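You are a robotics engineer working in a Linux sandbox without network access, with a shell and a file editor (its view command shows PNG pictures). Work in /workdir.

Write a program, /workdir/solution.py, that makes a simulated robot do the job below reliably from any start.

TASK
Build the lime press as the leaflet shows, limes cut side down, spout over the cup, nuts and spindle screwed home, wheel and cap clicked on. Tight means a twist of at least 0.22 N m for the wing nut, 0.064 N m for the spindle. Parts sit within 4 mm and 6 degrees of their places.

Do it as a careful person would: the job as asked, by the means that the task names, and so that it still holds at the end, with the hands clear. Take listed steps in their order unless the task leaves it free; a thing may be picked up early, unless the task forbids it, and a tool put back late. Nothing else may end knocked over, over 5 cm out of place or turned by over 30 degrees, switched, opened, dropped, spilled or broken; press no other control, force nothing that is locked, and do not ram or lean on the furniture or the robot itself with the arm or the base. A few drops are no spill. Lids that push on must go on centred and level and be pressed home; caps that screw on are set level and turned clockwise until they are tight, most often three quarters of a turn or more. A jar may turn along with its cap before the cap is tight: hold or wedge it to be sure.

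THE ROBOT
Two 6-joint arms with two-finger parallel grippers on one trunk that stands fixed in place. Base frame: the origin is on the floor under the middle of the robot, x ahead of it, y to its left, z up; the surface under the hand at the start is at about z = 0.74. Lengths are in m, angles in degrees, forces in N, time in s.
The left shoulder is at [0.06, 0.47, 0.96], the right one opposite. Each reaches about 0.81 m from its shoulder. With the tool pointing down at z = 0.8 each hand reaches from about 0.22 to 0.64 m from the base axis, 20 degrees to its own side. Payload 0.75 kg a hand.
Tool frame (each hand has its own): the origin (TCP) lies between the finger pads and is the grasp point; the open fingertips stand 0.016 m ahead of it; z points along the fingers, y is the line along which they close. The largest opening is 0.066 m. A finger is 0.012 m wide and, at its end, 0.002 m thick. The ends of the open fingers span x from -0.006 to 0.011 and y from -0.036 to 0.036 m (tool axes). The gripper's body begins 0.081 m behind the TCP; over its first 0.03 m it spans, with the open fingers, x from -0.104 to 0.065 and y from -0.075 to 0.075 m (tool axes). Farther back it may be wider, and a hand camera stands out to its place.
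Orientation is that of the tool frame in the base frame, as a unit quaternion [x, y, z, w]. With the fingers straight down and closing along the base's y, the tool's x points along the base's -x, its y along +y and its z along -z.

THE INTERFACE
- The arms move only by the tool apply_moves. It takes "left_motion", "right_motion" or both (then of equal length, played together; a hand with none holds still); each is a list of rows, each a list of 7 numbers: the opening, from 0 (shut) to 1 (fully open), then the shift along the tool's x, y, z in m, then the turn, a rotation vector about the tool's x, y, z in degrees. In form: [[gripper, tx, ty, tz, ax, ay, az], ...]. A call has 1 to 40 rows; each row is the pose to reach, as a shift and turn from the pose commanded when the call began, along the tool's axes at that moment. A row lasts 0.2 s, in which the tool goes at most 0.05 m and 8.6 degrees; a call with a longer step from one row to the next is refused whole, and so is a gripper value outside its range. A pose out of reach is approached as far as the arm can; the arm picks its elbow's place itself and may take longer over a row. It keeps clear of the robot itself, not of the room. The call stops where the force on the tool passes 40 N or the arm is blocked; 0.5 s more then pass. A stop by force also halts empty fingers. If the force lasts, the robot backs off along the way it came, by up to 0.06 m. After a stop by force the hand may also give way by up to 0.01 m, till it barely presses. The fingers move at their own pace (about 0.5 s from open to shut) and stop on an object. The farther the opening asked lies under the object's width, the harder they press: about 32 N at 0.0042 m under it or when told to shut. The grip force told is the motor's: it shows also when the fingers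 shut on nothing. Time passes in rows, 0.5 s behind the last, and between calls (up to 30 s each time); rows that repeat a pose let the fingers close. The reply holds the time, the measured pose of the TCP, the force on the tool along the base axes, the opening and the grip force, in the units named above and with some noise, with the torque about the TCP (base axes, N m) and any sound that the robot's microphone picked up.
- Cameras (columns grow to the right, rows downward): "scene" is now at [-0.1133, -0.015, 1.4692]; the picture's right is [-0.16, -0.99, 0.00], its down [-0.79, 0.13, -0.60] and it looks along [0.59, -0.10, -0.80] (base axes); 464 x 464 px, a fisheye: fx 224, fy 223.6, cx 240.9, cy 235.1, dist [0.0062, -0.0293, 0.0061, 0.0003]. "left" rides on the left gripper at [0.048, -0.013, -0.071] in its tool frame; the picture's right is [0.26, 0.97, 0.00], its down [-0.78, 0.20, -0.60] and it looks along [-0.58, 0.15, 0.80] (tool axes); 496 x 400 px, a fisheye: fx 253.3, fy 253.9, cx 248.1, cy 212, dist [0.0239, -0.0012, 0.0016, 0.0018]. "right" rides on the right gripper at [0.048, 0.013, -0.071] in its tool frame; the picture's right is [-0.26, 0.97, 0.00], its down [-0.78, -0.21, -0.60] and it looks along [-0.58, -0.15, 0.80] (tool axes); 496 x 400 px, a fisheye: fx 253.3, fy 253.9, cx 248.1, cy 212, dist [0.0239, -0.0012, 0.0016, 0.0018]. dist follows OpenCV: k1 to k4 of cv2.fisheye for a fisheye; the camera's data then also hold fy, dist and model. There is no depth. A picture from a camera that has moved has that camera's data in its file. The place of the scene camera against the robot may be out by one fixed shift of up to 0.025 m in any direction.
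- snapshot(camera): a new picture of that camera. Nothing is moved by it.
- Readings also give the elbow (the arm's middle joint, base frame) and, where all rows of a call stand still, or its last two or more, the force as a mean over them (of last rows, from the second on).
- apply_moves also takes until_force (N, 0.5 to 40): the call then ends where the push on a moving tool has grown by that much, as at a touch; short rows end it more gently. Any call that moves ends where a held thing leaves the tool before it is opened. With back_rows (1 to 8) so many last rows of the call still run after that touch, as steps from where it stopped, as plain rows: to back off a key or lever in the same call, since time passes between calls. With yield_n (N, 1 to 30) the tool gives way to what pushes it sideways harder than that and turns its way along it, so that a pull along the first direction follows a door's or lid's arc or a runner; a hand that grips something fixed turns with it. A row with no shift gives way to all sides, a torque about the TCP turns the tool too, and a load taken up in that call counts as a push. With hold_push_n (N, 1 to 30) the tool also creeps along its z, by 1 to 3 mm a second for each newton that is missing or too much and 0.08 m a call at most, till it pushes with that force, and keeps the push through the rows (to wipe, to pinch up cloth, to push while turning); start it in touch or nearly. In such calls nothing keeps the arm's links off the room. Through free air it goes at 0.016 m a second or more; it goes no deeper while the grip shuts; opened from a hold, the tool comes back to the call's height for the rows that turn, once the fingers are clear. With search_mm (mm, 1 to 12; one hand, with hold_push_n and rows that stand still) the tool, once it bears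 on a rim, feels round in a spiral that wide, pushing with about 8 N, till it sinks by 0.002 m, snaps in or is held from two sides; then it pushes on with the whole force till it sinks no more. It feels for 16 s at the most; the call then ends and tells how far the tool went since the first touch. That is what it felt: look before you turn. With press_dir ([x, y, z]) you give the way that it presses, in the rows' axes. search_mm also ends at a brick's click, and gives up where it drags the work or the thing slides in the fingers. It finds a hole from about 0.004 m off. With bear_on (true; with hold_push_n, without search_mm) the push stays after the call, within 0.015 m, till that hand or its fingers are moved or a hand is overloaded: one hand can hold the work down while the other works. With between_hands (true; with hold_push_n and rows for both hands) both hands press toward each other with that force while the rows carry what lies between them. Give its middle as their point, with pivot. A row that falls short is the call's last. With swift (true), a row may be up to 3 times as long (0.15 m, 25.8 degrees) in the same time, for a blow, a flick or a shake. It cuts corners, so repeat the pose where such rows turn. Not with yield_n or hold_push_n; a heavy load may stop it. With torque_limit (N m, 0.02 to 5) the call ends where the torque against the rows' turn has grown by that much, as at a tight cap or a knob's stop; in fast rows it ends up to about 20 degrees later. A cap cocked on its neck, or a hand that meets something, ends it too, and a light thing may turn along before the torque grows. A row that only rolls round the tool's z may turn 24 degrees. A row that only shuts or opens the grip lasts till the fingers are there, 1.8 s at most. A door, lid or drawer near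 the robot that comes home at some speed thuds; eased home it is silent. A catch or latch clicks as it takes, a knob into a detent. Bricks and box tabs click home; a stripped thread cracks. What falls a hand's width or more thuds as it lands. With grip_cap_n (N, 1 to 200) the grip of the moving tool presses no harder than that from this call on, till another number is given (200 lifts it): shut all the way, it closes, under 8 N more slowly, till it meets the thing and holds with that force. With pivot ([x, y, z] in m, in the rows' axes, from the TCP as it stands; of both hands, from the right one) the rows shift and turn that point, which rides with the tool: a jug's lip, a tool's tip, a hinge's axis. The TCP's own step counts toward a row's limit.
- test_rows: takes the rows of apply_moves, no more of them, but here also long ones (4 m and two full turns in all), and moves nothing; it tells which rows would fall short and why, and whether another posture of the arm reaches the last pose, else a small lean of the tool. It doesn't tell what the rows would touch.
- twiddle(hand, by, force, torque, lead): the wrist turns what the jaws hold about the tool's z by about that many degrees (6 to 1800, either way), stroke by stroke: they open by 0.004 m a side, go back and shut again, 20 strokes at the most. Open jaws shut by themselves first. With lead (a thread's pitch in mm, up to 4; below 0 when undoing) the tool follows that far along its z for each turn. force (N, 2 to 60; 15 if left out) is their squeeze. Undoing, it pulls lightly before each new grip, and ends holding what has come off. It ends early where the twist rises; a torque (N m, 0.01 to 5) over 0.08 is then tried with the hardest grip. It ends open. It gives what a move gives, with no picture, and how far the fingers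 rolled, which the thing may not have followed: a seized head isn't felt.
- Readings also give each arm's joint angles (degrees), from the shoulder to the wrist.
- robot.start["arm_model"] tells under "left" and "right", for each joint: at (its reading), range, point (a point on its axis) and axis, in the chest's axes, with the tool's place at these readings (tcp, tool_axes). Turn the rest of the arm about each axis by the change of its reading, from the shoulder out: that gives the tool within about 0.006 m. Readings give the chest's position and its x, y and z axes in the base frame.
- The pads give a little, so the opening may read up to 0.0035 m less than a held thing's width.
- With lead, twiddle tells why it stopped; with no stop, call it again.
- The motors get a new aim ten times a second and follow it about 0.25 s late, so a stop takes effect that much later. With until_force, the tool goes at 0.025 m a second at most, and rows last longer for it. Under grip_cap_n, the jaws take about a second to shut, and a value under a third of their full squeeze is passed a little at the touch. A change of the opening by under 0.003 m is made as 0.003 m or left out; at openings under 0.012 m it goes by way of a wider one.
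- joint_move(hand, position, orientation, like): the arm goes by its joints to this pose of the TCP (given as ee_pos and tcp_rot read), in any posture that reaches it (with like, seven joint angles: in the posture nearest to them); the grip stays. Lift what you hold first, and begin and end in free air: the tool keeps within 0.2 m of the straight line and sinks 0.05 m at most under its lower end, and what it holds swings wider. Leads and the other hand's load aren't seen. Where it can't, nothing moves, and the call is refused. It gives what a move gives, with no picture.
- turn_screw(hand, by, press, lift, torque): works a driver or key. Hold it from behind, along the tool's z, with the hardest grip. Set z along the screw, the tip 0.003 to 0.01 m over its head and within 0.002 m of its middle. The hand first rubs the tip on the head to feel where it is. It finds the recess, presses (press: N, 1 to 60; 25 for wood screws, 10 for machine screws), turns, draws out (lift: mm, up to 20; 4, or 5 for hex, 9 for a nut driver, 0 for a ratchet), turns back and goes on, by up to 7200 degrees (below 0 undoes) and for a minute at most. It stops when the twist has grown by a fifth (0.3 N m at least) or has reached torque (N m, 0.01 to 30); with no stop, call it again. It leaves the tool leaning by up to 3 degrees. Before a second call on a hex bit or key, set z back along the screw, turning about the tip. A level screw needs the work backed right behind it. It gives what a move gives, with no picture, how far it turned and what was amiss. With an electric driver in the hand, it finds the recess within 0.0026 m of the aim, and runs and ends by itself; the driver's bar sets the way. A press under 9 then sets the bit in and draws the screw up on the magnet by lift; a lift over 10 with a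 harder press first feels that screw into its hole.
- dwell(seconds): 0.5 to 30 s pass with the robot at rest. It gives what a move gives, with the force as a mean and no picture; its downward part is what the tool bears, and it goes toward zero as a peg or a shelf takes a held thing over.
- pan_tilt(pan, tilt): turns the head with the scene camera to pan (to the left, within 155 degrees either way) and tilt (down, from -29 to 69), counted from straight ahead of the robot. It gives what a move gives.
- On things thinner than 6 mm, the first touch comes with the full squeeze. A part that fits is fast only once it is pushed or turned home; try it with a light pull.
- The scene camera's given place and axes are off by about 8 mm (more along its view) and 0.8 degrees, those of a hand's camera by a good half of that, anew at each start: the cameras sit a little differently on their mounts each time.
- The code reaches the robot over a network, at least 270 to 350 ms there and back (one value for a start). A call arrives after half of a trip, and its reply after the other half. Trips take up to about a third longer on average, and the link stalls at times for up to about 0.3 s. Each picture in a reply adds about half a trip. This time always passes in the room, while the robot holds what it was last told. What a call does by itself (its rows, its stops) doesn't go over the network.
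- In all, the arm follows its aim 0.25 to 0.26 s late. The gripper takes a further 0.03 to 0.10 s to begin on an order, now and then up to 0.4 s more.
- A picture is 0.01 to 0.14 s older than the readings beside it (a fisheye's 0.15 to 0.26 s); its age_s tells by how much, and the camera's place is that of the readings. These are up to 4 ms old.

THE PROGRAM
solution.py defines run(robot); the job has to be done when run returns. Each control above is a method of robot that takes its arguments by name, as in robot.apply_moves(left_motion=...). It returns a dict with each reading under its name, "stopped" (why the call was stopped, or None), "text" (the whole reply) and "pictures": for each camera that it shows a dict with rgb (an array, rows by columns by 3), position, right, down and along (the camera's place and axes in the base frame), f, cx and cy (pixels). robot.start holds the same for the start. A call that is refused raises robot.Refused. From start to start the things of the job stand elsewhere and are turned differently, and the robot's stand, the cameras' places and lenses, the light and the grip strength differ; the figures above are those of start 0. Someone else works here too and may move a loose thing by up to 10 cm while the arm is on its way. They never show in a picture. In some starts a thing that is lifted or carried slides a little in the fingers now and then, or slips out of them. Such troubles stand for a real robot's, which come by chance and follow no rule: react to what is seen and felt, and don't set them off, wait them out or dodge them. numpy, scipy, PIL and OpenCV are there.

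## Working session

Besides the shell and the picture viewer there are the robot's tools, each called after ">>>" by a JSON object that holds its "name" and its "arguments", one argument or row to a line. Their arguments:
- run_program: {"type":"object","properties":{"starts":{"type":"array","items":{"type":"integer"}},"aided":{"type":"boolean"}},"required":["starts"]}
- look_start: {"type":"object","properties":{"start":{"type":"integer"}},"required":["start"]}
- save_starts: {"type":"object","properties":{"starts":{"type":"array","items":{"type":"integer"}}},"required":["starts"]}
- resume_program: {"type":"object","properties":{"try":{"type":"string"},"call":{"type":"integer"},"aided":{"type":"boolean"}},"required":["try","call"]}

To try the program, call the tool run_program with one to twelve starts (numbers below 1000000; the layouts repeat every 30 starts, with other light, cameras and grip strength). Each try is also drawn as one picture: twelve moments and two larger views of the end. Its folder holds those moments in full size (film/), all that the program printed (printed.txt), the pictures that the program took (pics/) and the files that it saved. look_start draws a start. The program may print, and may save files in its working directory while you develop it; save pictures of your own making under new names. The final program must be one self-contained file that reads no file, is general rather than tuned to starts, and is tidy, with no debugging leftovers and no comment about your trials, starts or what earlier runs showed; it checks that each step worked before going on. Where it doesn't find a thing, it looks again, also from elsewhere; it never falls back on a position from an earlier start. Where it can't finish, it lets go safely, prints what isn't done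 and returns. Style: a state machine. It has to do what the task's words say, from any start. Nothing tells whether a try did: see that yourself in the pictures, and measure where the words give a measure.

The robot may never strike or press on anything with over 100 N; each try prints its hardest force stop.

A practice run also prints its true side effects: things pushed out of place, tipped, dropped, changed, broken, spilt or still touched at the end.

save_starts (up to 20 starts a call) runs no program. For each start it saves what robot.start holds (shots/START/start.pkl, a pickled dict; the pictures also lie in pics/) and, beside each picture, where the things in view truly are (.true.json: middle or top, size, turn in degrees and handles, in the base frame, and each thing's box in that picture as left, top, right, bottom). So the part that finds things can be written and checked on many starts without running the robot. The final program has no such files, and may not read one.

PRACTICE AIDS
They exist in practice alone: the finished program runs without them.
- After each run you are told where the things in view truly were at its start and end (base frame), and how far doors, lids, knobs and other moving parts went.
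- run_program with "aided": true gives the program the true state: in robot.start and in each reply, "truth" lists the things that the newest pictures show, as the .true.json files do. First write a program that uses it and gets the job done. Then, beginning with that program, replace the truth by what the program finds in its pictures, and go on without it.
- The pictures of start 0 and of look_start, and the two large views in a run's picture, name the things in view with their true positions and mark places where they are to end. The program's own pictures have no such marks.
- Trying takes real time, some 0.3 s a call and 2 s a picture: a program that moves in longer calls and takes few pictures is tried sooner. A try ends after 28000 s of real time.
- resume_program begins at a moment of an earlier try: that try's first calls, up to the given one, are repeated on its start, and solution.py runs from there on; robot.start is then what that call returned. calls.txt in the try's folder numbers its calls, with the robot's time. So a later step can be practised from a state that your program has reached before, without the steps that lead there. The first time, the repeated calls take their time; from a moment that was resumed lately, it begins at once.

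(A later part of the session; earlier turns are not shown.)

```bash
cd /workdir && cat src/70_cell.py && cat src/55_grasps.py
```

```text
# ---------------------------------------------------------------- the work cell: moving and looking

SIGHT = unit(np.array([-0.3, 0, 0.95]))
SEEN = 0.2


def refit(thing, views, others, *spreads, upright=False):
    """Fits a thing anew to close views and gives the score. Of several spreads, a wider one has to fit clearly
    better; the first may take a thing to stand upright. A round thing keeps its turn about its axis."""
    near = [other for other in others if other is not thing
            and length(other.middle - thing.middle) < 0.08 + thing.kind.radius + other.kind.radius]
    starts = [thing.frame] * len(spreads)
    if thing.name == "lime":
        spreads = [spread * [1, 1, 1, 0.02, 0.02, 0.02] for spread in spreads]
    if upright and angle_between(thing.frame[:3, 2], Z) < 20 * DEG:
        starts[0] = pose(thing.middle, swung(thing.frame[:3, :3], Z)) @ pose(-thing.kind.middle)
    fits = [fit_pose(thing.kind, start, views, spread, near) for start, spread in zip(starts, spreads)]
    frame, score = fits[np.argmax([score - 0.025 * index for index, (_, score) in enumerate(fits)])]
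    if len(symmetries(thing.name)) > 2:
        frame[:3, :3] = swung(thing.frame[:3, :3], frame[:3, 2])
    thing.frame = frame
    return score


class Cell:
    """The arms and what is known of the things on the table."""

    def __init__(self, robot):
        self.robot = robot
        self.arms = [Arm(robot, "left"), Arm(robot, "right")]
        self.things, self.area = [], WORK_AREA.copy()
        self.held, self.in_hand, self.gripped = None, None, None

    def named(self, name):
        return [thing for thing in self.things if thing.name == name]

    @property
    def base(self):
        return self.named("base")[0]

    def besides(self, *things):
        return [thing for thing in self.things if thing not in things]

    def terrain(self, *without):
        return Terrain(self.besides(self.held, *without), self.arms)

    def move(self, arm, path, **options):
        """Follows postures through free air; a stop or an emptied hand is trouble."""
        width = arm.opening
        stopped = arm.follow(path, **options)
        if self.held and arm.grip == 0:
            self.held.frame = arm.tool @ self.in_hand
            if arm.opening < max(width - 6 * MM, 0.8 * MM):
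                dropped, self.held = self.held, None
                raise Lost(dropped)
        if stopped:
            raise Failed(f"the {arm.side} arm was stopped: {stopped}")

    def go(self, arm, tool, step=0.015, rest=2):
        self.move(arm, arm.line(tool, step), rest=rest)
        if arm.force[2] > 1.6 * BEARING and arm.tool[2, 3] > tool[2, 3] + 2 * MM:
            raise Failed(f"the {arm.side} hand has come down on something")

    def ease(self, arm, tool, heights, within, step=0.002):
        """Comes down through heights (mm) over a pose in small steps, each of which corrects the one before."""
        for height in heights:
            self.go(arm, shifted(tool, height * MM * Z), step, rest=1)
        for _ in range(4):
            if length((arm.tool - tool)[:2, 3]) < within:
                break
            self.go(arm, shifted(tool, heights[-1] * MM * Z), step, rest=1)

    def touch(self, arm, tool, step=0.002, rest=2):
        """Moves toward a pose that something may be in the way of."""
        self.move(arm, arm.line(tool, step), rest=rest, free=False)

    def bear_down(self, arm, most, force=BEARING, step=2.5 * MM):
        """Lowers the hand in steps until it presses with a force or something clicks."""
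        top, arm.clicked = arm.tool, False
        for depth in np.arange(step, most + step, step):
            self.touch(arm, shifted(top, -depth * Z), step / 2, rest=1)
            if arm.force[2] > force or arm.clicked:
                break

    def lift(self, arm, least, step=0.01, rest=0):
        """Draws the hand up until it and its load are above whatever lies under them."""
        gap = self.terrain().gaps(carry(arm.tool, self.load(arm)), 1).min()
        low, rise = arm.tool[2, 3], np.clip(0.008 - gap, least, 0.11)
        heights = np.linspace(low, low + rise, int(rise / step) + 2)[1:]
        self.move(arm, [raised(arm, arm.q, height) for height in heights], rest=rest)

    def load(self, arm):
        """Points of the hand and of what it holds, in the tool frame."""
        points = hand_points(arm.opening)
        if self.held and arm.grip == 0:
            surface = self.held.kind.points
            points = np.concatenate([points, carry(self.in_hand, surface[::len(surface) // 300 + 1])])
        return points

    def travel(self, arm, tool, alone=True):
        """Takes an arm to a tool pose over everything in the way, the other arm being parked first."""
        if alone:
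            self.park(self.arms[arm is self.arms[0]])
        self.move(arm, route(arm, arm.q, arm.solve(tool), self.terrain(), self.load(arm)), rest=3)

    def park(self, arm):
        if length(arm.tool[:3, 3] - parking(arm)[:3, 3]) > 0.03:
            self.travel(arm, parking(arm), alone=False)

    def beside(self, arm, tool, rise):
        """A free pose above a tool pose and to one side of it, for a second angle of view."""
        shifts = np.array([(0, 0.03, 0), (0, -0.03, 0), (0.025, 0, 0), (-0.025, 0, 0), (0, 0, 0)]) @ tool[:3, :3].T
        tools = shifted(tool, shifts * [1, 1, 0] + rise * Z)
        q, cost = posture_cost(arm, tools, 0)
        able = np.isfinite(cost)
        cost[able] += 40 / (self.terrain().room(arm, q[able], self.load(arm)) + 1.001)
        return tools[np.argmin(cost + [0, 0, 1, 1, 4])]

    def look_at(self, point, distance, count=2, avoid=()):
        """Pictures of a point, from directions that differ from each other and from those to avoid."""
        axes = pointing_down(np.arange(0, 360, 20)[:, None] * DEG, np.array([-20, -5, 10, 25, 40]) * DEG)
        axes, terrain, options = axes.reshape(-1, 3, 3), self.terrain(), []
        for arm, farther in itertools.product(self.arms, (0, 0.05, 0.1)):
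            tools = pose(point - axes @ (SIGHT * (distance + farther) + arm.mount[:3, 3]), axes)
            q, cost = posture_cost(arm, tools, 0)
            able = np.flatnonzero(np.isfinite(cost))
            for index in able[terrain.room(arm, q[able], hand_points(FULL_OPENING)) == MARGINS[-1]]:
                line = point + np.linspace(0.015, distance + farther, 60)[:, None] * -(axes[index] @ SIGHT)
                options.append((cost[index] + 30 * farther + 4 * (terrain.gaps(line).min() < 0), arm, tools[index]))
        views, rays = [], list(avoid)
        while options and len(views) < count:
            _, arm, tool = min(options, key=lambda option: option[0] + sum(
                8 * max(1 - angle_between(option[2][:3, :3] @ SIGHT, ray) / (40 * DEG), 0) for ray in rays))
            options = [option for option in options if option[1] is arm]
            arm.grip = 1.0
            self.travel(arm, tool)
            views.append(arm.look())
            rays.append(tool[:3, :3] @ SIGHT)
        return views

    def inspect(self, thing):
        """Finds from near by how a thing lies that is about at its known place; tells whether it is there."""
        views = self.look_at(thing.middle, 0.13 + thing.kind.radius)
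        if views:
            thing.score = judge(thing, views, self.things)
        if views and thing.score < SURE and thing.kind.radius < 0.05:
            thing.score = explore(thing, views, self.things)
        return thing.score > SURE

    def sight_spout(self, pan):
        """Finds from some way off how the pan lies and where its spout points."""
        views = self.look_at(carry(pan.frame, np.array([0.045, 0, 0.02])), 0.2)
        if refit(pan, views, self.things, freedom(4, 1.5, 0.5, 3), freedom(8, 6, 5, 3), upright=True) > SEEN:
            aim_spout(pan, views)
        if refit(pan, views, self.things, freedom(1.5, 1, 0.5, 3)) < SEEN:
            raise Lost(pan)
        return views

    def track_press(self, views, spread):
        """Fits the base anew and takes what is built on it along; a held part may hide too much of it for that."""
        base, built = self.base, [thing for thing in self.things if thing.seat]
        before = base.frame
        if refit(base, views, self.besides(self.held), spread) < SEEN:
            base.frame = before
            if not self.held:
                raise Lost(base)
        for thing in built:
            thing.frame = base.frame @ inverse(before) @ thing.frame

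    def look_past_held(self, arm):
        """A picture, by which it is fitted how the held thing lies in the hand."""
        thing, view = self.held, arm.look()
        thing.frame = view.tool @ self.gripped
        axes, lever = view.tool[:3, :3], thing.middle - carry(view.tool, np.array([PAD_MIDDLE, 0, 10]) * MM)
        about_pads = np.block([[axes, np.cross(axes.T, lever).T], [0 * axes, axes]]) * np.repeat([MM, DEG], 3)
        if refit(thing, [view], [], about_pads * (2.5, 1.2, 1.5, 2, 3, 2.5), about_pads * (7, 2, 7, 6, 20, 8)) > SEEN:
            self.in_hand = inverse(view.tool) @ thing.frame
            slide = self.in_hand @ inverse(self.gripped)
            if length(slide[:3, 3]) > 3.5 * MM or length(rotation_vector(slide[:3, :3])) > 5 * DEG:
                self.gripped = self.in_hand
        thing.frame = view.tool @ self.in_hand
        view.load = [Thing(thing.name, thing.frame)]
        return view


def parking(arm):
    return pose((0.3, 0.4 * arm.sign, 1.03), pointing_down())


def move_both(arms, paths):
    """Takes both arms along tool poses together."""
    rows = {}
    for arm, tools in zip(arms, paths):
        aims = arm.aims_for(arm.solve(np.array([*tools, tools[-1], tools[-1]])))
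        rows[f"{arm.side}_motion"] = arm.rows(arm.tool_at(arm.aim), arm.tool_at(np.array(aims)))
        arm.aim = aims[-1]
    reply = arms[0].robot.apply_moves(**rows)
    for arm in arms:
        arm.take_reading(reply)
        if reply["stopped"]:
            arm.lose_aim()
    return reply["stopped"]


# ---------------------------------------------------------------- grasps and seats

PAD_MIDDLE, FINGER_END = 3.2, 16
SLIGHT = (0, -10, 10, -20, 20, -30, 30, -40, 40, 50)
SIDEWAYS = tuple(sign * lean for lean in (50, 70, 90, 110, 130) for sign in (-1, 1))
ALL_ROUND = (0, -15, 15, -30, 30, -40, 40, -60, 60, *SIDEWAYS)


@dataclass(eq=False)
class Grasp:
    """The tool's pose in a part's frame, the width between the pads, the cost of using the grasp at all and the
    cost of seating the part with it."""
    tool: np.ndarray
    width: float
    cost: float
    seating: float


def pinches(at, width, depth, leans, seating=30, yaws=(0,), cost=0.0, roll=0, pad=PAD_MIDDLE):
    """Grasps about a point of a part (mm), the fingertips a depth beyond it; the part can be seated with those
    that lean no more than the given angle."""
    return [Grasp(pose(axes=turn(Z, yaw * DEG))
                  @ pose(np.array(at) * MM, turn(Y, roll * DEG) @ turn(Z, np.sign(roll) * np.pi / 2)
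                         @ pointing_down(0, lean * DEG))
                  @ pose(np.array([-pad, 0, depth - FINGER_END]) * MM),
                  width * MM, cost, (lean / 25) ** 2 if abs(lean) <= seating else np.inf)
            for lean in leans for yaw in yaws]


def wall_pinches(radius, height, width, depth, yaws):
    return [grasp for side in (1, -1) for grasp in pinches(
        (0, side * radius, height), width, depth, SLIGHT, yaws=[yaw - side * 90 for yaw in yaws])]


def end_pinches(height, depth):
    """Grasps of a lying part by its two end faces."""
    flipped = pose(axes=turn(Z, np.pi))
    grasps = pinches((0, 0, height / 2), height, depth, (0, -20, 20, -40, 40), -1, cost=1, roll=90)
    return grasps + [Grasp(grasp.tool @ pose((PAD_MIDDLE * MM, 0, 0)) @ flipped @ pose((-PAD_MIDDLE * MM, 0, 0)),
                           grasp.width, grasp.cost, np.inf) for grasp in grasps]


GRASPS = {
    "cup": pinches((0, 0, 32), 50.5, 6, ALL_ROUND),
    "strainer": pinches((0, 0, 18), 55, 5.5, SLIGHT),
    "pan": wall_pinches(74.5, 22, 2.7, 8, range(40, 321, 20)),
    "ring": wall_pinches(57.5, 41, 3.5, 10, [0]),
    "sieve": pinches((0, 0, 16), 11, 8, SLIGHT),
    "lime": pinches((0, 0, 7), 44, 3, (0, -12, 12, -25, 25, -38, 38, 50)),
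    "plate": pinches((0, 0, 27), 23, 9, SLIGHT),
    "sleeve": (pinches((0, 0, 39), 17.8, 8, SLIGHT, 10) + pinches((0, 0, 36), 17.8, 4, ALL_ROUND[5:], -1)
               + pinches((0, 0, 14), 17.8, 4, SIDEWAYS, -1) + end_pinches(50, 6)),
    "crossbar": pinches((0, 0, 9), 30, 6, SLIGHT, 10, [90]),
    "washer": pinches((0, 0, 1.5), 21.2, 1.5, SLIGHT[:7], 10),
    "nut": (pinches((0, 0, 6.5), 16.9, 4.5, SLIGHT[:7], 0, [90], pad=1) + pinches((0, 0, 16), 39, 4, ALL_ROUND, -1)
            + end_pinches(11.3, 5)),
    "spindle": (pinches((0, 0, 55), 28, 4, [0], pad=1) + pinches((0, 0, 53.5), 28, 10, ALL_ROUND[3:], 50)
                + pinches((0, 0, 76), 9.2, 5, SIDEWAYS, -1, cost=1.5)
                + pinches((0, 0, 30), 13.8, 5, SIDEWAYS, -1, cost=1) + pinches((0, 0, 12), 13.8, 4, SIDEWAYS, -1, cost=2)),
    "wheel": pinches((0, 0, 8), 55.8, 5, SLIGHT, 10),
    "cap": pinches((0, 0, 9), 17.6, 5, ALL_ROUND, 10),
}


def is_free(grasp, kind):
    """Whether nothing of a part but the place that is gripped comes against the fingers."""
    x, y, z = carry(inverse(grasp.tool), kind.points).T / MM
    back = FINGER_END - z
    beside = (back > 0) & (x > -1.3 - 0.38 * back) & (x < 9 + 0.27 * back) & (np.abs(y) < grasp.width / MM / 2 + 25)
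    return (np.abs(y) - 0.1 * back)[beside].max() < grasp.width / MM / 2 + 1.2


GRASPS = {name: [grasp for grasp in grasps if is_free(grasp, KINDS[name])] for name, grasps in GRASPS.items()}


def symmetries(name):
    """The turns of a part's frame that leave the part as it is."""
    count = {"base": 1, "pan": 1, "crossbar": 2, "nut": 2}.get(name, 24)
    return pose(axes=turn(Z, np.arange(count) * 2 * np.pi / count))


@dataclass(eq=False)
class Seat:
    """Where a part belongs (mm, in the base's frame), how far above that it begins to go in, its play there, how
    far above its place it is let go, and the part that it goes into, if that isn't the base."""
    name: str
    place: tuple
    entry: float
    play: float
    release: float = 0
    guide: str = None

    def on(self, base):
        return base.frame @ pose(np.array(self.place) * MM)


@dataclass
class Thread:
    """The pitch of a threaded part, the twist at which it is tight, the turn of a stroke, the most strokes that it
    can take, and how wide the fingers open to go back."""
    pitch: float
    tight: float
    sweep: float
    strokes: int
    opening: float


THREADS = {"nut": Thread(1.25 * MM, 0.22, 180 * DEG, 22, 50 * MM),
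           "spindle": Thread(4 * MM, 0.064, 280 * DEG, 22, 42 * MM)}
PUSH_FITS = {"wheel": 13 * MM, "cap": 0}
POSTS = (-POST_SPAN, POST_SPAN)
SEATS = [Seat("cup", (CUP_AHEAD, 0, 15), 4, 1.5), Seat("strainer", (CUP_AHEAD, 0, 44), 11, 2, guide="cup"),
         Seat("pan", (0, 0, 66), 6, 1.2), Seat("ring", (0, 0, 76), 7, 1.6, guide="pan"),
         Seat("sieve", (0, 0, 76), 50, 1.8, guide="ring"),
         *[Seat("lime", turn(Z, yaw * DEG) @ (30, 0, 80), 8, 2, 2, "ring") for yaw in (0, 120, 240)],
         Seat("plate", (0, 0, 105.6), 20.4, 1.8, guide="ring"),
         *[Seat("sleeve", (0, y, 112), 83, 0.8) for y in POSTS], Seat("crossbar", (0, 0, 162), 33, 0.9),
         *[Seat("washer", (0, y, 178), 17, 0.8, 2) for y in POSTS],
         *[Seat("nut", (0, y, 181), 14, 0.8, 10) for y in POSTS],
         Seat("spindle", (0, 0, 140), 42, 1.2, 36, "crossbar"), Seat("wheel", (0, 0, 201), 27, 0.8, guide="spindle"),
         Seat("cap", (0, 0, 217), 11, 0.8, guide="spindle")]
```

```bash
cd /workdir && cat src/10_arm.py && cat exp/x2.py && cat exp/x3.py && cat exp/common.py && cat exp/full.py && cat cfg.sh
```

```text
# ---------------------------------------------------------------- arms

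UPPER_ARM = np.array([0.05955, 0, 0.3])
FOREARM = 0.3
HAND = 0.1997
FULL_OPENING = 0.066
JOINT_LOW = np.array([-120, -100, 22, -130, 6, -170]) * DEG
JOINT_HIGH = np.array([120, 68, 172, 130, 122, 170]) * DEG
WRIST_REACH = 0.585
BEARING = 9


def chain(shoulder, q):
    """Elbow, wrist, joint axes and tool pose for joint angles q (..., 6)."""
    q = np.moveaxis(np.asarray(q), -1, 0)
    waist = turn(Z, q[0])
    elbow = shoulder + waist @ turn(Y, q[1]) @ UPPER_ARM
    fore = waist @ turn(Y, q[1] + q[2])
    wrist = elbow + FOREARM * fore[..., 2]
    rolled = fore @ turn(Z, q[3])
    tool = rolled @ turn(Y, q[4]) @ turn(Z, q[5])
    axes = np.stack([waist[..., 2], waist[..., 1], waist[..., 1],
                     fore[..., 2], rolled[..., 1], tool[..., 2]], -2)
    return elbow, wrist, axes, pose(wrist + HAND * tool[..., 2], tool)


def joints_for(shoulder, tool):
    """Joint angles for tool poses, with the elbow up and the wrist bent down; NaN where they are out of reach."""
    wrist = tool[..., :3, 3] - HAND * tool[..., :3, 2] - shoulder
    upper, bend = length(UPPER_ARM), np.arctan2(UPPER_ARM[0], UPPER_ARM[2])
    cosine = (length(wrist) ** 2 - upper ** 2 - FOREARM ** 2) / (2 * upper * FOREARM)
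    fold = np.arccos(np.where(np.abs(cosine) <= 1, cosine, np.nan))
    waist = bearing(wrist)
    lift = (np.arctan2(length(wrist[..., :2]), wrist[..., 2]) - bend
            - np.arctan2(FOREARM * np.sin(fold), upper + FOREARM * np.cos(fold)))
    m = np.swapaxes(turn(Z, waist) @ turn(Y, lift + fold + bend), -1, -2) @ tool[..., :3, :3]
    return np.stack([waist, lift, fold + bend, np.arctan2(m[..., 1, 2], m[..., 0, 2]),
                     np.arccos(np.clip(m[..., 2, 2], -1, 1)), np.arctan2(m[..., 2, 1], -m[..., 2, 0])], -1)


def joint_margin(q):
    """Angle left to the nearest joint limit, the stretched elbow or the straight wrist."""
    return np.nan_to_num(np.minimum(q - JOINT_LOW, JOINT_HIGH - q).min(-1), nan=-1)


def jacobian(shoulder, q):
    elbow, wrist, axes, tool = chain(shoulder, q)
    pivots = np.array([shoulder, shoulder, elbow, wrist, wrist, wrist])
    return np.hstack([np.cross(axes, tool[:3, 3] - pivots), axes]).T


def weight_torques(shoulder, q):
    """Rough torque of the arm's own weight about each joint."""
    elbow, wrist, axes, tool = chain(shoulder, q)
    hand = wrist + 0.1 * tool[..., :3, 2]
    at_wrist = 6.0 * (hand - wrist)
    at_elbow = 6.0 * (hand - elbow) + 4.4 * (wrist - elbow)
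    at_shoulder = at_elbow + 17.0 * (elbow - shoulder)
    levers = np.stack([at_shoulder, at_shoulder, at_elbow, at_wrist, at_wrist, at_wrist], -2)
    return (axes * np.cross(levers, -Z)).sum(-1)


class Arm:
    """One arm. Poses are true ones: the motors' offsets and their friction are allowed for."""

    def __init__(self, robot, side):
        self.robot, self.side = robot, side
        self.sign = 1 if side == "left" else -1
        self.shoulder = np.array(robot.start["chest position"]) + [0.06, 0.47 * self.sign, 0]
        self.reading_signs = np.array([-self.sign, 1, 1, -self.sign, 1, -self.sign])
        self.offset, self.sag = np.zeros(6), np.zeros(6)
        self.take_reading(robot.start)
        picture = robot.start["pictures"][side]
        self.mount = inverse(self.tool) @ given_camera(picture)
        self.aim = self.motor.copy()
        self.wanted = self.motor.copy()
        self.heading = np.zeros(6)
        self.learnt_lag = np.zeros((2, 6))
        self.grip, self.clicked = 1.0, False

    def take_reading(self, reply):
        """Merges the joint, elbow and tool readings into the motors' angles."""
        self.reply = reply
        read = {name: np.array(reply[f"{self.side}_{name}"])
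                for name in ("joint angles", "ee_pos", "tcp_rot", "elbow", "opening", "grip_force", "contact_force")}
        q = np.delete(read["joint angles"], 2) * DEG * self.reading_signs
        elbow, _, axes, tool = chain(self.shoulder, q)
        spin = rotation_vector(Rotation.from_quat(read["tcp_rot"]).as_matrix() @ tool[:3, :3].T)
        elbow_slope = np.cross(axes, elbow - self.shoulder).T * [1, 1, 0, 0, 0, 0]
        slope = np.vstack([jacobian(self.shoulder, q), elbow_slope, np.eye(6)])
        miss = np.concatenate([read["ee_pos"] - tool[:3, 3], spin, read["elbow"] - elbow, np.zeros(6)])
        noise = np.repeat([0.1 * MM, 0.05 * DEG, 0.2 * MM, 0.04 * DEG, 0.04 * DEG], 3)
        self.motor = q + np.linalg.lstsq(slope / noise[:, None], miss / noise, rcond=None)[0]
        self.opening, self.squeeze = float(read["opening"]), float(read["grip_force"])
        self.force = read["contact_force"]

    def true_angles(self, motor):
        return motor + self.offset + self.sag * weight_torques(self.shoulder, motor)

    def motor_angles(self, q):
        return q - self.offset - self.sag * weight_torques(self.shoulder, q - self.offset)

    def tool_at(self, q):
        return chain(self.shoulder, q)[3]

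    @property
    def q(self):
        return self.true_angles(self.motor)

    @property
    def tool(self):
        return self.tool_at(self.q)

    def solve(self, tool):
        return joints_for(self.shoulder, tool)

    def lag(self, motor, heading):
        """How far the joints stay from their aim after moving the given way."""
        load = weight_torques(self.shoulder, motor)
        bias = np.array([0, 0.35 + 0.105 * load[1], 0.12 * load[2], 0.05, 0.12, 0]) * DEG
        width = np.array([0.15, 0.55 + 0.02 * load[1], 0.45, 0.2, 0.25, 0.15]) * DEG
        return bias + self.learnt_lag[0] - heading * (width + self.learnt_lag[1])

    def play(self, rows, **options):
        """One call of rows; returns why the robot stopped or fell short, or None."""
        self.take_reading(self.robot.apply_moves(**{f"{self.side}_motion": rows}, **options))
        self.clicked = self.clicked or "click" in self.reply.get("heard", "")
        stopped = self.reply["stopped"] or ("out of reach" if "out of reach" in self.reply["text"] else None)
        if stopped:
            self.lose_aim()
        return stopped

    def send(self, aims, **options):
        """Plays motor aims as rows."""
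        tools = self.tool_at(np.array([self.aim, *aims]))
        steps = np.concatenate([tools[:1], *[between(a, b, 0.048, 8.4 * DEG) for a, b in zip(tools, tools[1:])]])
        for first in range(0, len(steps) - 1, 40):
            if stopped := self.play(self.rows(steps[first], steps[first + 1:first + 41]), **options):
                return stopped
        self.aim = aims[-1]
        return None

    def rows(self, start, tools):
        steps = inverse(start) @ tools
        turns = rotation_vector(steps[:, :3, :3]) / DEG
        return np.column_stack([np.full(len(steps), self.grip), steps[:, :3, 3], turns]).tolist()

    def lose_aim(self):
        """After a stop the robot aims at about where it is."""
        self.wanted = self.motor.copy()
        self.heading = np.zeros(6)
        self.aim = self.motor - self.lag(self.motor, self.heading)

    def aims_for(self, path):
        """Motor aims that make the joints pass through the true angles of a path."""
        aims = []
        for motor in self.motor_angles(np.asarray(path)):
            self.heading = np.clip(self.heading + (motor - self.wanted) / (0.05 * DEG), -1, 1)
            self.wanted = motor
            aims.append(motor - self.lag(motor, self.heading))
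        return aims

    def follow(self, path, rest=1, free=True, **options):
        """Moves through true joint angles. In free air the lag at the end is learnt."""
        aims = self.aims_for(path)
        stopped = self.send(aims + aims[-1:] * rest, **options)
        if free and rest and not stopped and self.force[2] < BEARING:
            self.learn_lag()
        return stopped

    def learn_lag(self):
        miss = np.clip(self.motor - self.wanted, -0.6 * DEG, 0.6 * DEG)
        self.learnt_lag += [0.3 * miss, -0.05 * miss * self.heading]
        self.learnt_lag = np.clip(self.learnt_lag, [[-1.5 * DEG], [-0.15 * DEG]], [[1.5 * DEG], [0.4 * DEG]])
        self.wanted = self.motor.copy()

    def line(self, goal, step=0.02):
        """True joint angles along the straight way to a tool pose."""
        path = self.solve(between(self.tool_at(self.true_angles(self.wanted)), goal, step))
        if joint_margin(path).min() < -3 * DEG:
            raise Failed(f"the {self.side} arm can't reach")
        return path

    def jump(self, q):
        """Goes by the joints to true angles; afterwards the aim is known exactly."""
        self.wanted = self.motor_angles(q)
        self.heading = np.zeros(6)
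        aim = self.wanted - self.lag(self.wanted, self.heading)
        tool = self.tool_at(aim)
        like = np.insert(aim * self.reading_signs / DEG, 2, 0)
        self.take_reading(self.robot.joint_move(
            hand=self.side, position=tool[:3, 3].tolist(),
            orientation=Rotation.from_matrix(tool[:3, :3]).as_quat().tolist(), like=like.tolist()))
        self.aim, self.wanted = aim, self.motor.copy()

    def roll(self, angle, step, advance=0.0, **options):
        """Sets the fingers, advances along the hand's axis and turns about it."""
        angles = np.linspace(0, angle, int(abs(angle) / step) + 2)[0 if advance else 1:]
        rows = [[self.grip] + [0] * 6] + [[self.grip, 0, 0, advance, 0, 0, float(angle / DEG)] for angle in angles]
        self.aim, self.wanted = (self.solve(self.tool_at(q) @ pose(advance * Z)) + [0, 0, 0, 0, 0, angle]
                                 for q in (self.aim, self.wanted))
        return self.play(rows, **options)

    def set_opening(self, width, rest=2, **options):
        self.grip = float(np.clip(width / FULL_OPENING, 0, 1))
        self.send([self.aim] * rest, **options)

    def look(self):
        return View(self.robot.snapshot(camera=self.side)["pictures"][self.side], self)
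def height(job):
    return carry(inverse(job.base.frame),job.transfer.thing.frame[:3,3])[2]*1e3
def note(job,tag,arm):
    say('NOTE',tag,f'h{height(job):.1f} q6={arm.motor[5]/DEG:.1f} Fz{arm.force[2]:.1f} op{arm.opening*1e3:.1f}',sounds(arm) or '')
def click(job):
    arm,thing,seat=job.transfer.arm,job.held,job.transfer.seat
    job.look_past_held(arm);note(job,'looked',arm)
    job.bear_down(arm,0.014,28,0.002);job.look_past_held(arm);note(job,f'pushed {arm.clicked}',arm)
    job.touch(arm,arm.tool)
    job.let_go(arm,4*MM,0.03);v=[arm.look()];refit(thing,v,job.things,freedom(2,4,2,0));note(job,'free',arm)
    wheel=thing.name=='wheel';top=(16 if wheel else 17.8)+16
    t=pose(thing.frame[:3,3]+top*MM*Z,swung(arm.tool[:3,:3],-Z))@pose((-3.2*MM,0,0))
    arm.set_opening(0.013 if wheel else 0);job.ease(arm,t,[14,3],.7*MM)
    job.bear_down(arm,0.02,30,0.002);note(job,f'pressed {arm.clicked}',arm)
    job.go(arm,shifted(t,.02*Z));arm.set_opening(.066);v=[arm.look()];job.travel(arm,job.beside(arm,arm.tool,.005));v.append(arm.look());refit(thing,v,job.things,freedom(1.5,3,1.5,0));note(job,'end',arm)
    thing.seat=seat
    return job.choose
Job.click=click
_insert=Job.insert
def insert(job):
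    global HOPS
    name=job.held.name;all_=HOPS
    if name not in('spindle','wheel','cap'): return _insert(job)
    HOPS=all_[:4]
    try: nxt=_insert(job)
    except Failed as e:
        if "go in" not in str(e): raise
        say('NOTE blocked at entry');nxt=job.screw if name=='spindle' else job.click
    finally: HOPS=all_
    arm,thing=job.transfer.arm,job.held
    job.look_past_held(arm);note(job,'in',arm)
    if name=='spindle' and height(job)>172:
        t=arm.tool;c=thing.frame[:3,3]
        for sweep in (120,90,70,50,30):
            q=arm.solve(np.array([pose(c)@pose(axes=turn(Z,-a*DEG))@pose(-c)@shifted(t,-(1.5+a/90)*MM*Z) for a in np.arange(5,sweep+1,5)]))
            if joint_margin(q).min()>0 and job.terrain(*job.named('crossbar')).room(arm,q,hand_points(arm.opening)).min()>=0: job.move(arm,q,free=False);break
        job.look_past_held(arm);note(job,f'swung {sweep}',arm)
    return nxt
Job.insert=insert
_check=Job.check
def check(job):
    thing=job.transfer.thing
    if thing.name=='spindle':
        note(job,'spindle end',job.transfer.arm)
        for s,dz in zip(SEATS[-3:],(0,61,77)): s.place=(0,0,height(job)+dz)
    return _check(job)
Job.check=check
def run(robot):
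    job,state,cfg=begin(robot)
    if cfg['resume']==['025',959]:
        for a in job.arms: a.lose_aim()
        if 'clock' in robot.start:
            job.arms[0].jump(job.arms[0].solve(pose((.33,.25,1.06),pointing_down())))
        if cfg.get('nut'):
            nut=[t for t in job.named('nut') if t.seat is SEATS[-4]]+[t for t in job.named('nut') if t.seat is SEATS[-5]]
            nut=min(nut,key=lambda t:t.middle[1]);nut.frame=nut.kind.resting(np.eye(3),np.array([.272,-.008]));nut.seat=None;job.forget(nut)
    drive(job,state,lambda job,state:job.troubles>cfg.get('troubles',99) or state.__name__==cfg.get('at','insert') and job.transfer.thing.name==cfg.get('until'))
    print('clock',job.arms[0].reply['clock'],'calls',job.robot.n,'cpu',round(time.process_time()),'real',round(time.time()-T0))
def height(job):
    return carry(inverse(job.base.frame),job.transfer.thing.frame[:3,3])[2]*1e3
def run(robot):
    job,state,cfg=begin(robot)
    arm=job.arms[0];thing=job.named('spindle')[0];seat=SEATS[-3]
    if 'clock' in robot.start:
        arm.lose_aim();arm.jump(arm.solve(pose((.44,.23,1.04),pointing_down())))
    job.transfer=Transfer(arm,thing,None,None,None,seat,None)
    job.regrip();job.held=None;say('NOTE h',height(job))
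    def steps(n,d):
        for k in range(n):
            arm.roll(d*DEG,4*DEG,advance=d/360*4*MM);m=arm.reply['left_moment'][2];say('NOTE',f'q6 {arm.motor[5]/DEG:.1f} lag {(arm.aim-arm.motor)[5]/DEG:.2f} Mz {m:.2f} Fz {arm.force[2]:.1f} z {arm.tool[2,3]*1e3-740:.1f}',sounds(arm))
    steps(10,3);steps(16,10)
    arm.set_opening(.042);job.follow_thread(arm,thing,job.transfer.grasp);say('NOTE h',height(job))
# ---- practice harness
import dev,time,pickle,os,json,traceback
np.set_printoptions(precision=1,suppress=True,linewidth=200)
T0=time.time();TR=open('trace.txt','w');JOB=None;FITS=open('fits.pkl','wb')
def say(*a):
    r=JOB.robot;print(f'{r.n} {max(x.reply["clock"] for x in JOB.arms):.0f}s/{time.time()-T0:.0f}',*a,file=TR,flush=True)
def sounds(arm):
    return [l for l in arm.reply['text'].split('\n') if l and not l.startswith(('left','right','clock','chest','head','stops so'))]
_look=Arm.look
def look(arm):
    v=_look(arm);v.n=JOB.robot.n;return v
Arm.look=look
_refit=refit
def refit(thing,views,others,*spread,**kw):
    f0=thing.frame;t0=time.process_time();s=_refit(thing,views,others,*spread,**kw);T=views[-1].tool
    d=carry(thing.frame,thing.kind.middle)-carry(f0,thing.kind.middle);r=rotation_vector(thing.frame[:3,:3]@f0[:3,:3].T)
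    held=thing is JOB.held
    say('   fit','HELD' if held else '',thing.name,[v.n for v in views],f'{s:.2f}',T[:3,:3].T@d*1e3,T[:3,:3].T@r/DEG,f'{time.process_time()-t0:.1f}s')
    pickle.dump(dict(name=thing.name,held=held,views=[(v.n,v.frame,v.tool,v.opening,v.arm.side,v.arm.mount) for v in views],start=f0,frame=thing.frame,score=s,spread=spread,others=[(o.name,o.frame) for o in others if o is not thing]),FITS);FITS.flush()
    return s
_follow=Arm.follow
def follow(arm,path,rest=1,free=True,**kw):
    st=_follow(arm,path,rest,free,**kw);g=arm.tool_at(np.asarray(path)[-1]);e=inverse(g)@arm.tool
    say('  ',arm.side[0],len(path),'' if free else 'TOUCH',g[:3,3]*1e3,'err',e[:3,3]*1e3,rotation_vector(e[:3,:3])/DEG,'F',arm.force,f'op{arm.opening*1e3:.1f}',st or '',sounds(arm) or '')
    return st
Arm.follow=follow
_open=Arm.set_opening
def set_opening(arm,w,*a,**kw):
    t=arm.tool;_open(arm,w,*a,**kw);say('  ',arm.side[0],f'open {w*1e3:.1f} -> {arm.opening*1e3:.1f} sq{arm.squeeze:.0f} moved',(inverse(t)@arm.tool)[:3,3]*1e3,sounds(arm) or '')
Arm.set_opening=set_opening
_roll=Arm.roll
def roll(arm,angle,step,advance=0.,**kw):
    q=arm.motor[5];st=_roll(arm,angle,step,advance,**kw);m=np.array(arm.reply[arm.side+'_moment'])
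    say(f'   roll {angle/DEG:.0f}@{step/DEG:.0f} q6 {q/DEG:.0f}->{arm.motor[5]/DEG:.0f} z{(arm.tool[2,3]-TABLE)*1e3:.1f} Mz{m[2]:.2f} Fz{arm.force[2]:.1f} op{arm.opening*1e3:.1f}',(st or '')[:70],sounds(arm)[1 if st else 0:] or '');return st
Arm.roll=roll
def dump(job,state):
    class Pk(pickle.Pickler):
        def persistent_id(s,o):
            if o is job.robot: return 'robot'
            if isinstance(o,Seat): return ('seat',SEATS.index(o))
            if isinstance(o,Grasp): return next(('grasp',k,g.index(o)) for k,g in GRASPS.items() if o in g)
            if isinstance(o,(Arm,Thing,Transfer,Grasp,View,Lost,Failed)): return None
        def reducer_override(s,o):
            if isinstance(o,type) and o.__name__ in ('Arm','Thing','Transfer','Grasp','View'): return (dev.klass,(o.__name__,))
            return NotImplemented
    d={k:v for k,v in job.__dict__.items() if k not in('views','trouble') and not callable(v)}
    Pk(open(f'ck_{job.robot.n}.pkl','wb')).dump((state.__name__ if state else None,d))
def restore(job,f):
    dev.CLASSES.update(Arm=Arm,Thing=Thing,Transfer=Transfer,Grasp=Grasp,View=View)
    class Un(pickle.Unpickler):
        def persistent_load(s,p): return job.robot if p=='robot' else SEATS[p[1]] if p[0]=='seat' else GRASPS[p[1]][p[2]]
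    name,d=Un(open(f,'rb')).load();job.__dict__.update(d)
    for a in job.arms:
        a.clicked=False
        if 'clock' in job.robot.start: a.take_reading(job.robot.start)
    return getattr(job,name) if name else None
def begin(robot):
    global JOB
    cfg=json.load(open('/workdir/tmp/cfg.json'));robot=dev.Log(robot)
    if cfg.get('resume'):
        d=dev.rundir(cfg['resume'][0]);n=cfg['resume'][1]
        s0=pickle.load(open('/workdir/shots/0/start.pkl','rb'))
        now=robot.start;robot.start=s0;JOB=Job(robot);robot.start=now;robot.n=n
        state=restore(JOB,f'{d}/ck_{n}.pkl');JOB.troubles=0
        return JOB,getattr(JOB,cfg['state']) if 'state' in cfg else state,cfg
    JOB=Job(robot);return JOB,JOB.survey,cfg
def drive(job,state,stop=lambda job,state:False):
    while state and not stop(job,state):
        t=job.transfer;t0=time.process_time()
        say('STATE',state.__name__,*((t.arm.side,t.thing.name,'seat' if t.seat else 'stage',f'w{t.grasp.width*1e3:.0f} lean{angle_between(t.grasp.tool[:3,2],-Z)/DEG:.0f}') if t and state.__name__ not in('choose','drag','locate','search') else ()))
        try: name=state.__name__;state=job.step(state)
        except Exception: print(traceback.format_exc());say(traceback.format_exc());return None
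        if name in('locate',): say([(t.name,round(t.score,2)) for t in job.things if t.score<.33],'missing',job.missing())
        if name=='check' and state.__name__=='choose':
            off=inverse(t.seat.on(job.base)@t.end_turn)@t.thing.frame;say('CHECK',t.thing.name,off[:3,3]*1e3,rotation_vector(off[:3,:3])/DEG,bool(t.thing.seat))
        dump(job,state)
    return state
_print=print
def print(*a,**k):
    _print(*a,**k)
    if 'file' not in k and JOB: say('PRINT',*a)
def run(robot):
    job,state,cfg=begin(robot)
    def stop(job,state):
        return state.__name__==cfg.get('at','insert') and job.transfer.thing.name==cfg.get('until') or job.troubles>cfg.get('troubles',99)
    drive(job,state,stop)
    print('clock',job.arms[0].reply['clock'],'calls',job.robot.n,'cpu',round(time.process_time()),'real',round(time.time()-T0))
echo "$1" > /workdir/tmp/cfg.json; cd /workdir && python3 build.py ${2:-exp/full.py}
```

```bash
cd /workdir && cat src/16_parts.py
```

```text
# ---------------------------------------------------------------- the parts, in mm, each as it stands when built in

POST_SPAN, CUP_AHEAD = 93.8, 111.5
WING = [(8.0, 1.5), (17.9, 8.2), (19.6, 16.9), (15.7, 23.0), (11.1, 21.0), (8.0, 12.0)]
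FLAT = np.array([[0, 0, 1.0], [1, 0, 0], [0, 1, 0]])

BASE_OUTLINE = [(-65.6, -112.4), (35, -112.4), (149.6, -39.4), (149.6, 39.4), (35, 112.4), (-65.6, 112.4)]
DOME = [(22.4 * abs(np.cos(a)) ** 0.92, 25.6 * np.sin(a) ** 0.92) for a in np.linspace(0, np.pi / 2, 12)]
SPOUT = [block((75, 103), ys, zs) for ys, zs in (((-13.7, 13.7), (7, 10)), ((-13.7, -11.6), (10, 23)),
                                                 ((11.6, 13.7), (10, 23)))]
STUDS = [lathe([(2.4, 10), (2.4, 15.5), (0, 15.5)], turn(Z, yaw * DEG) @ (63.3, 0, 0)) for yaw in range(30, 360, 60)]


class Kind(Shape):
    """A kind of thing: its colour, the height of its plainest outline, the sweep of turns in which it looks
    different when upright, and the other ways it may lie, each as a tilt and a spin about its axis."""

    def __init__(self, colour, level, sweep, *lofts, rests=(), spacing=2.5):
        super().__init__(*lofts, spacing=spacing * MM)
        self.colour, self.level, self.sweep = colour, level * MM, sweep * DEG
        self.rests = [turn(Y, tilt * DEG) @ turn(Z, spin * DEG) for tilt, spin in ((0, 0), *rests)]

    def resting(self, axes, place, support=TABLE):
        """The frame with these axes that lies on a level support, its middle over a place."""
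        middle = axes @ self.middle
        return pose((*(place[:2] - middle[:2]), support - (self.corners @ axes[2]).min()), axes)


KINDS = {
    "base": Kind("green", 16, 360, slab(rounded(BASE_OUTLINE, 25), 5, 12.3),
                 lathe([(0, 15), (46.8, 15), (46.8, 72), (41, 72), (41, 66), (0, 66)]),
                 tube(24.5, 29, 15, 19, (CUP_AHEAD, 0, 0)), block((0, 5), (0, 5), (0, 5)),
                 *[lathe([(0, 15), (8.65, 15), (8.65, 112), (3.75, 112), (3.75, 195), (0, 195)], (0, y, 0))
                   for y in (-POST_SPAN, POST_SPAN)], spacing=3),
    "leaflet": Kind("paper", 8, 70, slab([(0, 0), (195, 0), (135, 265), (1, 4)], -210, 210, turn(X, np.pi / 2)),
                    spacing=5),
    "rack": Kind("wood", 8, 360, block((-55, 55), (-140, 140), (0, 8)), tube(7.5, 15.5, 8, 40, (24, 110, 0)),
                 *[lathe([(0, 8), (3.2, 8), (3.2, 22), (0, 22)], (25, y, 0)) for y in (0, 50)],
                 *[block((-46, -6), (y - 4, y + 4), (8, 16)) for y in (-18, -60)], spacing=3),
    "board": Kind("white", 8, 180, block((-38, 38), (-95, 95), (0, 8)), spacing=3),
    "pan": Kind("steel", 28, 0, lathe([(0, 0), (40, 0), (40, 7), (75.8, 7), (75.8, 9.8), (0, 9.8)]),
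                open_tube(73.1, 75.8, 9.8, 28, 9.1), *SPOUT, *STUDS, spacing=3),
    "ring": Kind("steel", 50, 0, tube(55.8, 59.2, 0, 50), spacing=3),
    "plate": Kind("green", 4, 0, lathe([(0, 0), (53.6, 0), (53.6, 5.5), (15.7, 5.8), (11.8, 12), (11.3, 39), (0, 39)])),
    "sieve": Kind("brass", 4, 0, lathe([(0, 0), (53.8, 0), (53.8, 3.5), (5.5, 3.5), (5.5, 24), (0, 24)])),
    "crossbar": Kind("green", 16, 180, block((-15, 15), (-110, 110), (0, 16)), tube(7.6, 14.1, 16, 19.7),
                     *[tube(4.69, 4.7, 16, 16.01, (0, y, 0)) for y in (-POST_SPAN, POST_SPAN)]),
    "lime": Kind("lime", 8, 0, lathe([(0, 0), *DOME]), spacing=2),
    "wheel": Kind("black", 16, 0, tube(20.9, 27.9, 1, 14.5), tube(5.4, 11, 0, 16), spacing=2),
    "strainer": Kind("black", 28, 0, lathe([(15, 0), (16, 0), (21, 11), (27.5, 11), (27.5, 23), (26, 23),
                                            (26, 12.3), (20.2, 12.3), (15, 0)]), spacing=2),
    "cup": Kind("steel", 40, 0, lathe([(0, 0), (22.8, 0), (25.8, 40), (24.8, 40), (21.8, 1.5), (0, 1.5)]), spacing=2),
    "cap": Kind("red", 16, 0, lathe([(5.2, 0), (8.8, 0), (8.8, 13.3), (5, 17.8), (0, 17.8)]), spacing=1),
    "sleeve": Kind("brass", 50, 0, tube(4.4, 8.9, 0, 50), rests=[(90, 0)], spacing=1.5),
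    "washer": Kind("steel", 16, 0, tube(4.4, 10.6, 0, 3), spacing=1),
    "spindle": Kind("steel", 16, 0, lathe([(0, 0), (3.6, 0), (6.9, 3.7), (6.9, 46), (14, 46), (14, 61), (4.6, 61),
                                           (4.6, 88), (0, 88)]), rests=[(85, 0)], spacing=1.5),
    "nut": Kind("steel", 16, 180, tube(4.3, 8.45, 0, 11.3), slab(WING, -1.7, 1.7, FLAT),
                slab(WING, -1.7, 1.7, turn(Z, np.pi) @ FLAT), rests=[(90, 0)], spacing=1),
}
COUNTS = {"lime": 3, "sleeve": 2, "washer": 2, "nut": 2}
FIXTURES = ("leaflet", "rack", "board")


@dataclass(eq=False)
class Thing:
    name: str
    frame: np.ndarray
    score: float = 0.0
    seat: object = None

    @property
    def kind(self):
        return KINDS[self.name]

    @property
    def middle(self):
        return carry(self.frame, self.kind.middle)

    @property
    def points(self):
        return carry(self.frame, self.kind.points)
```

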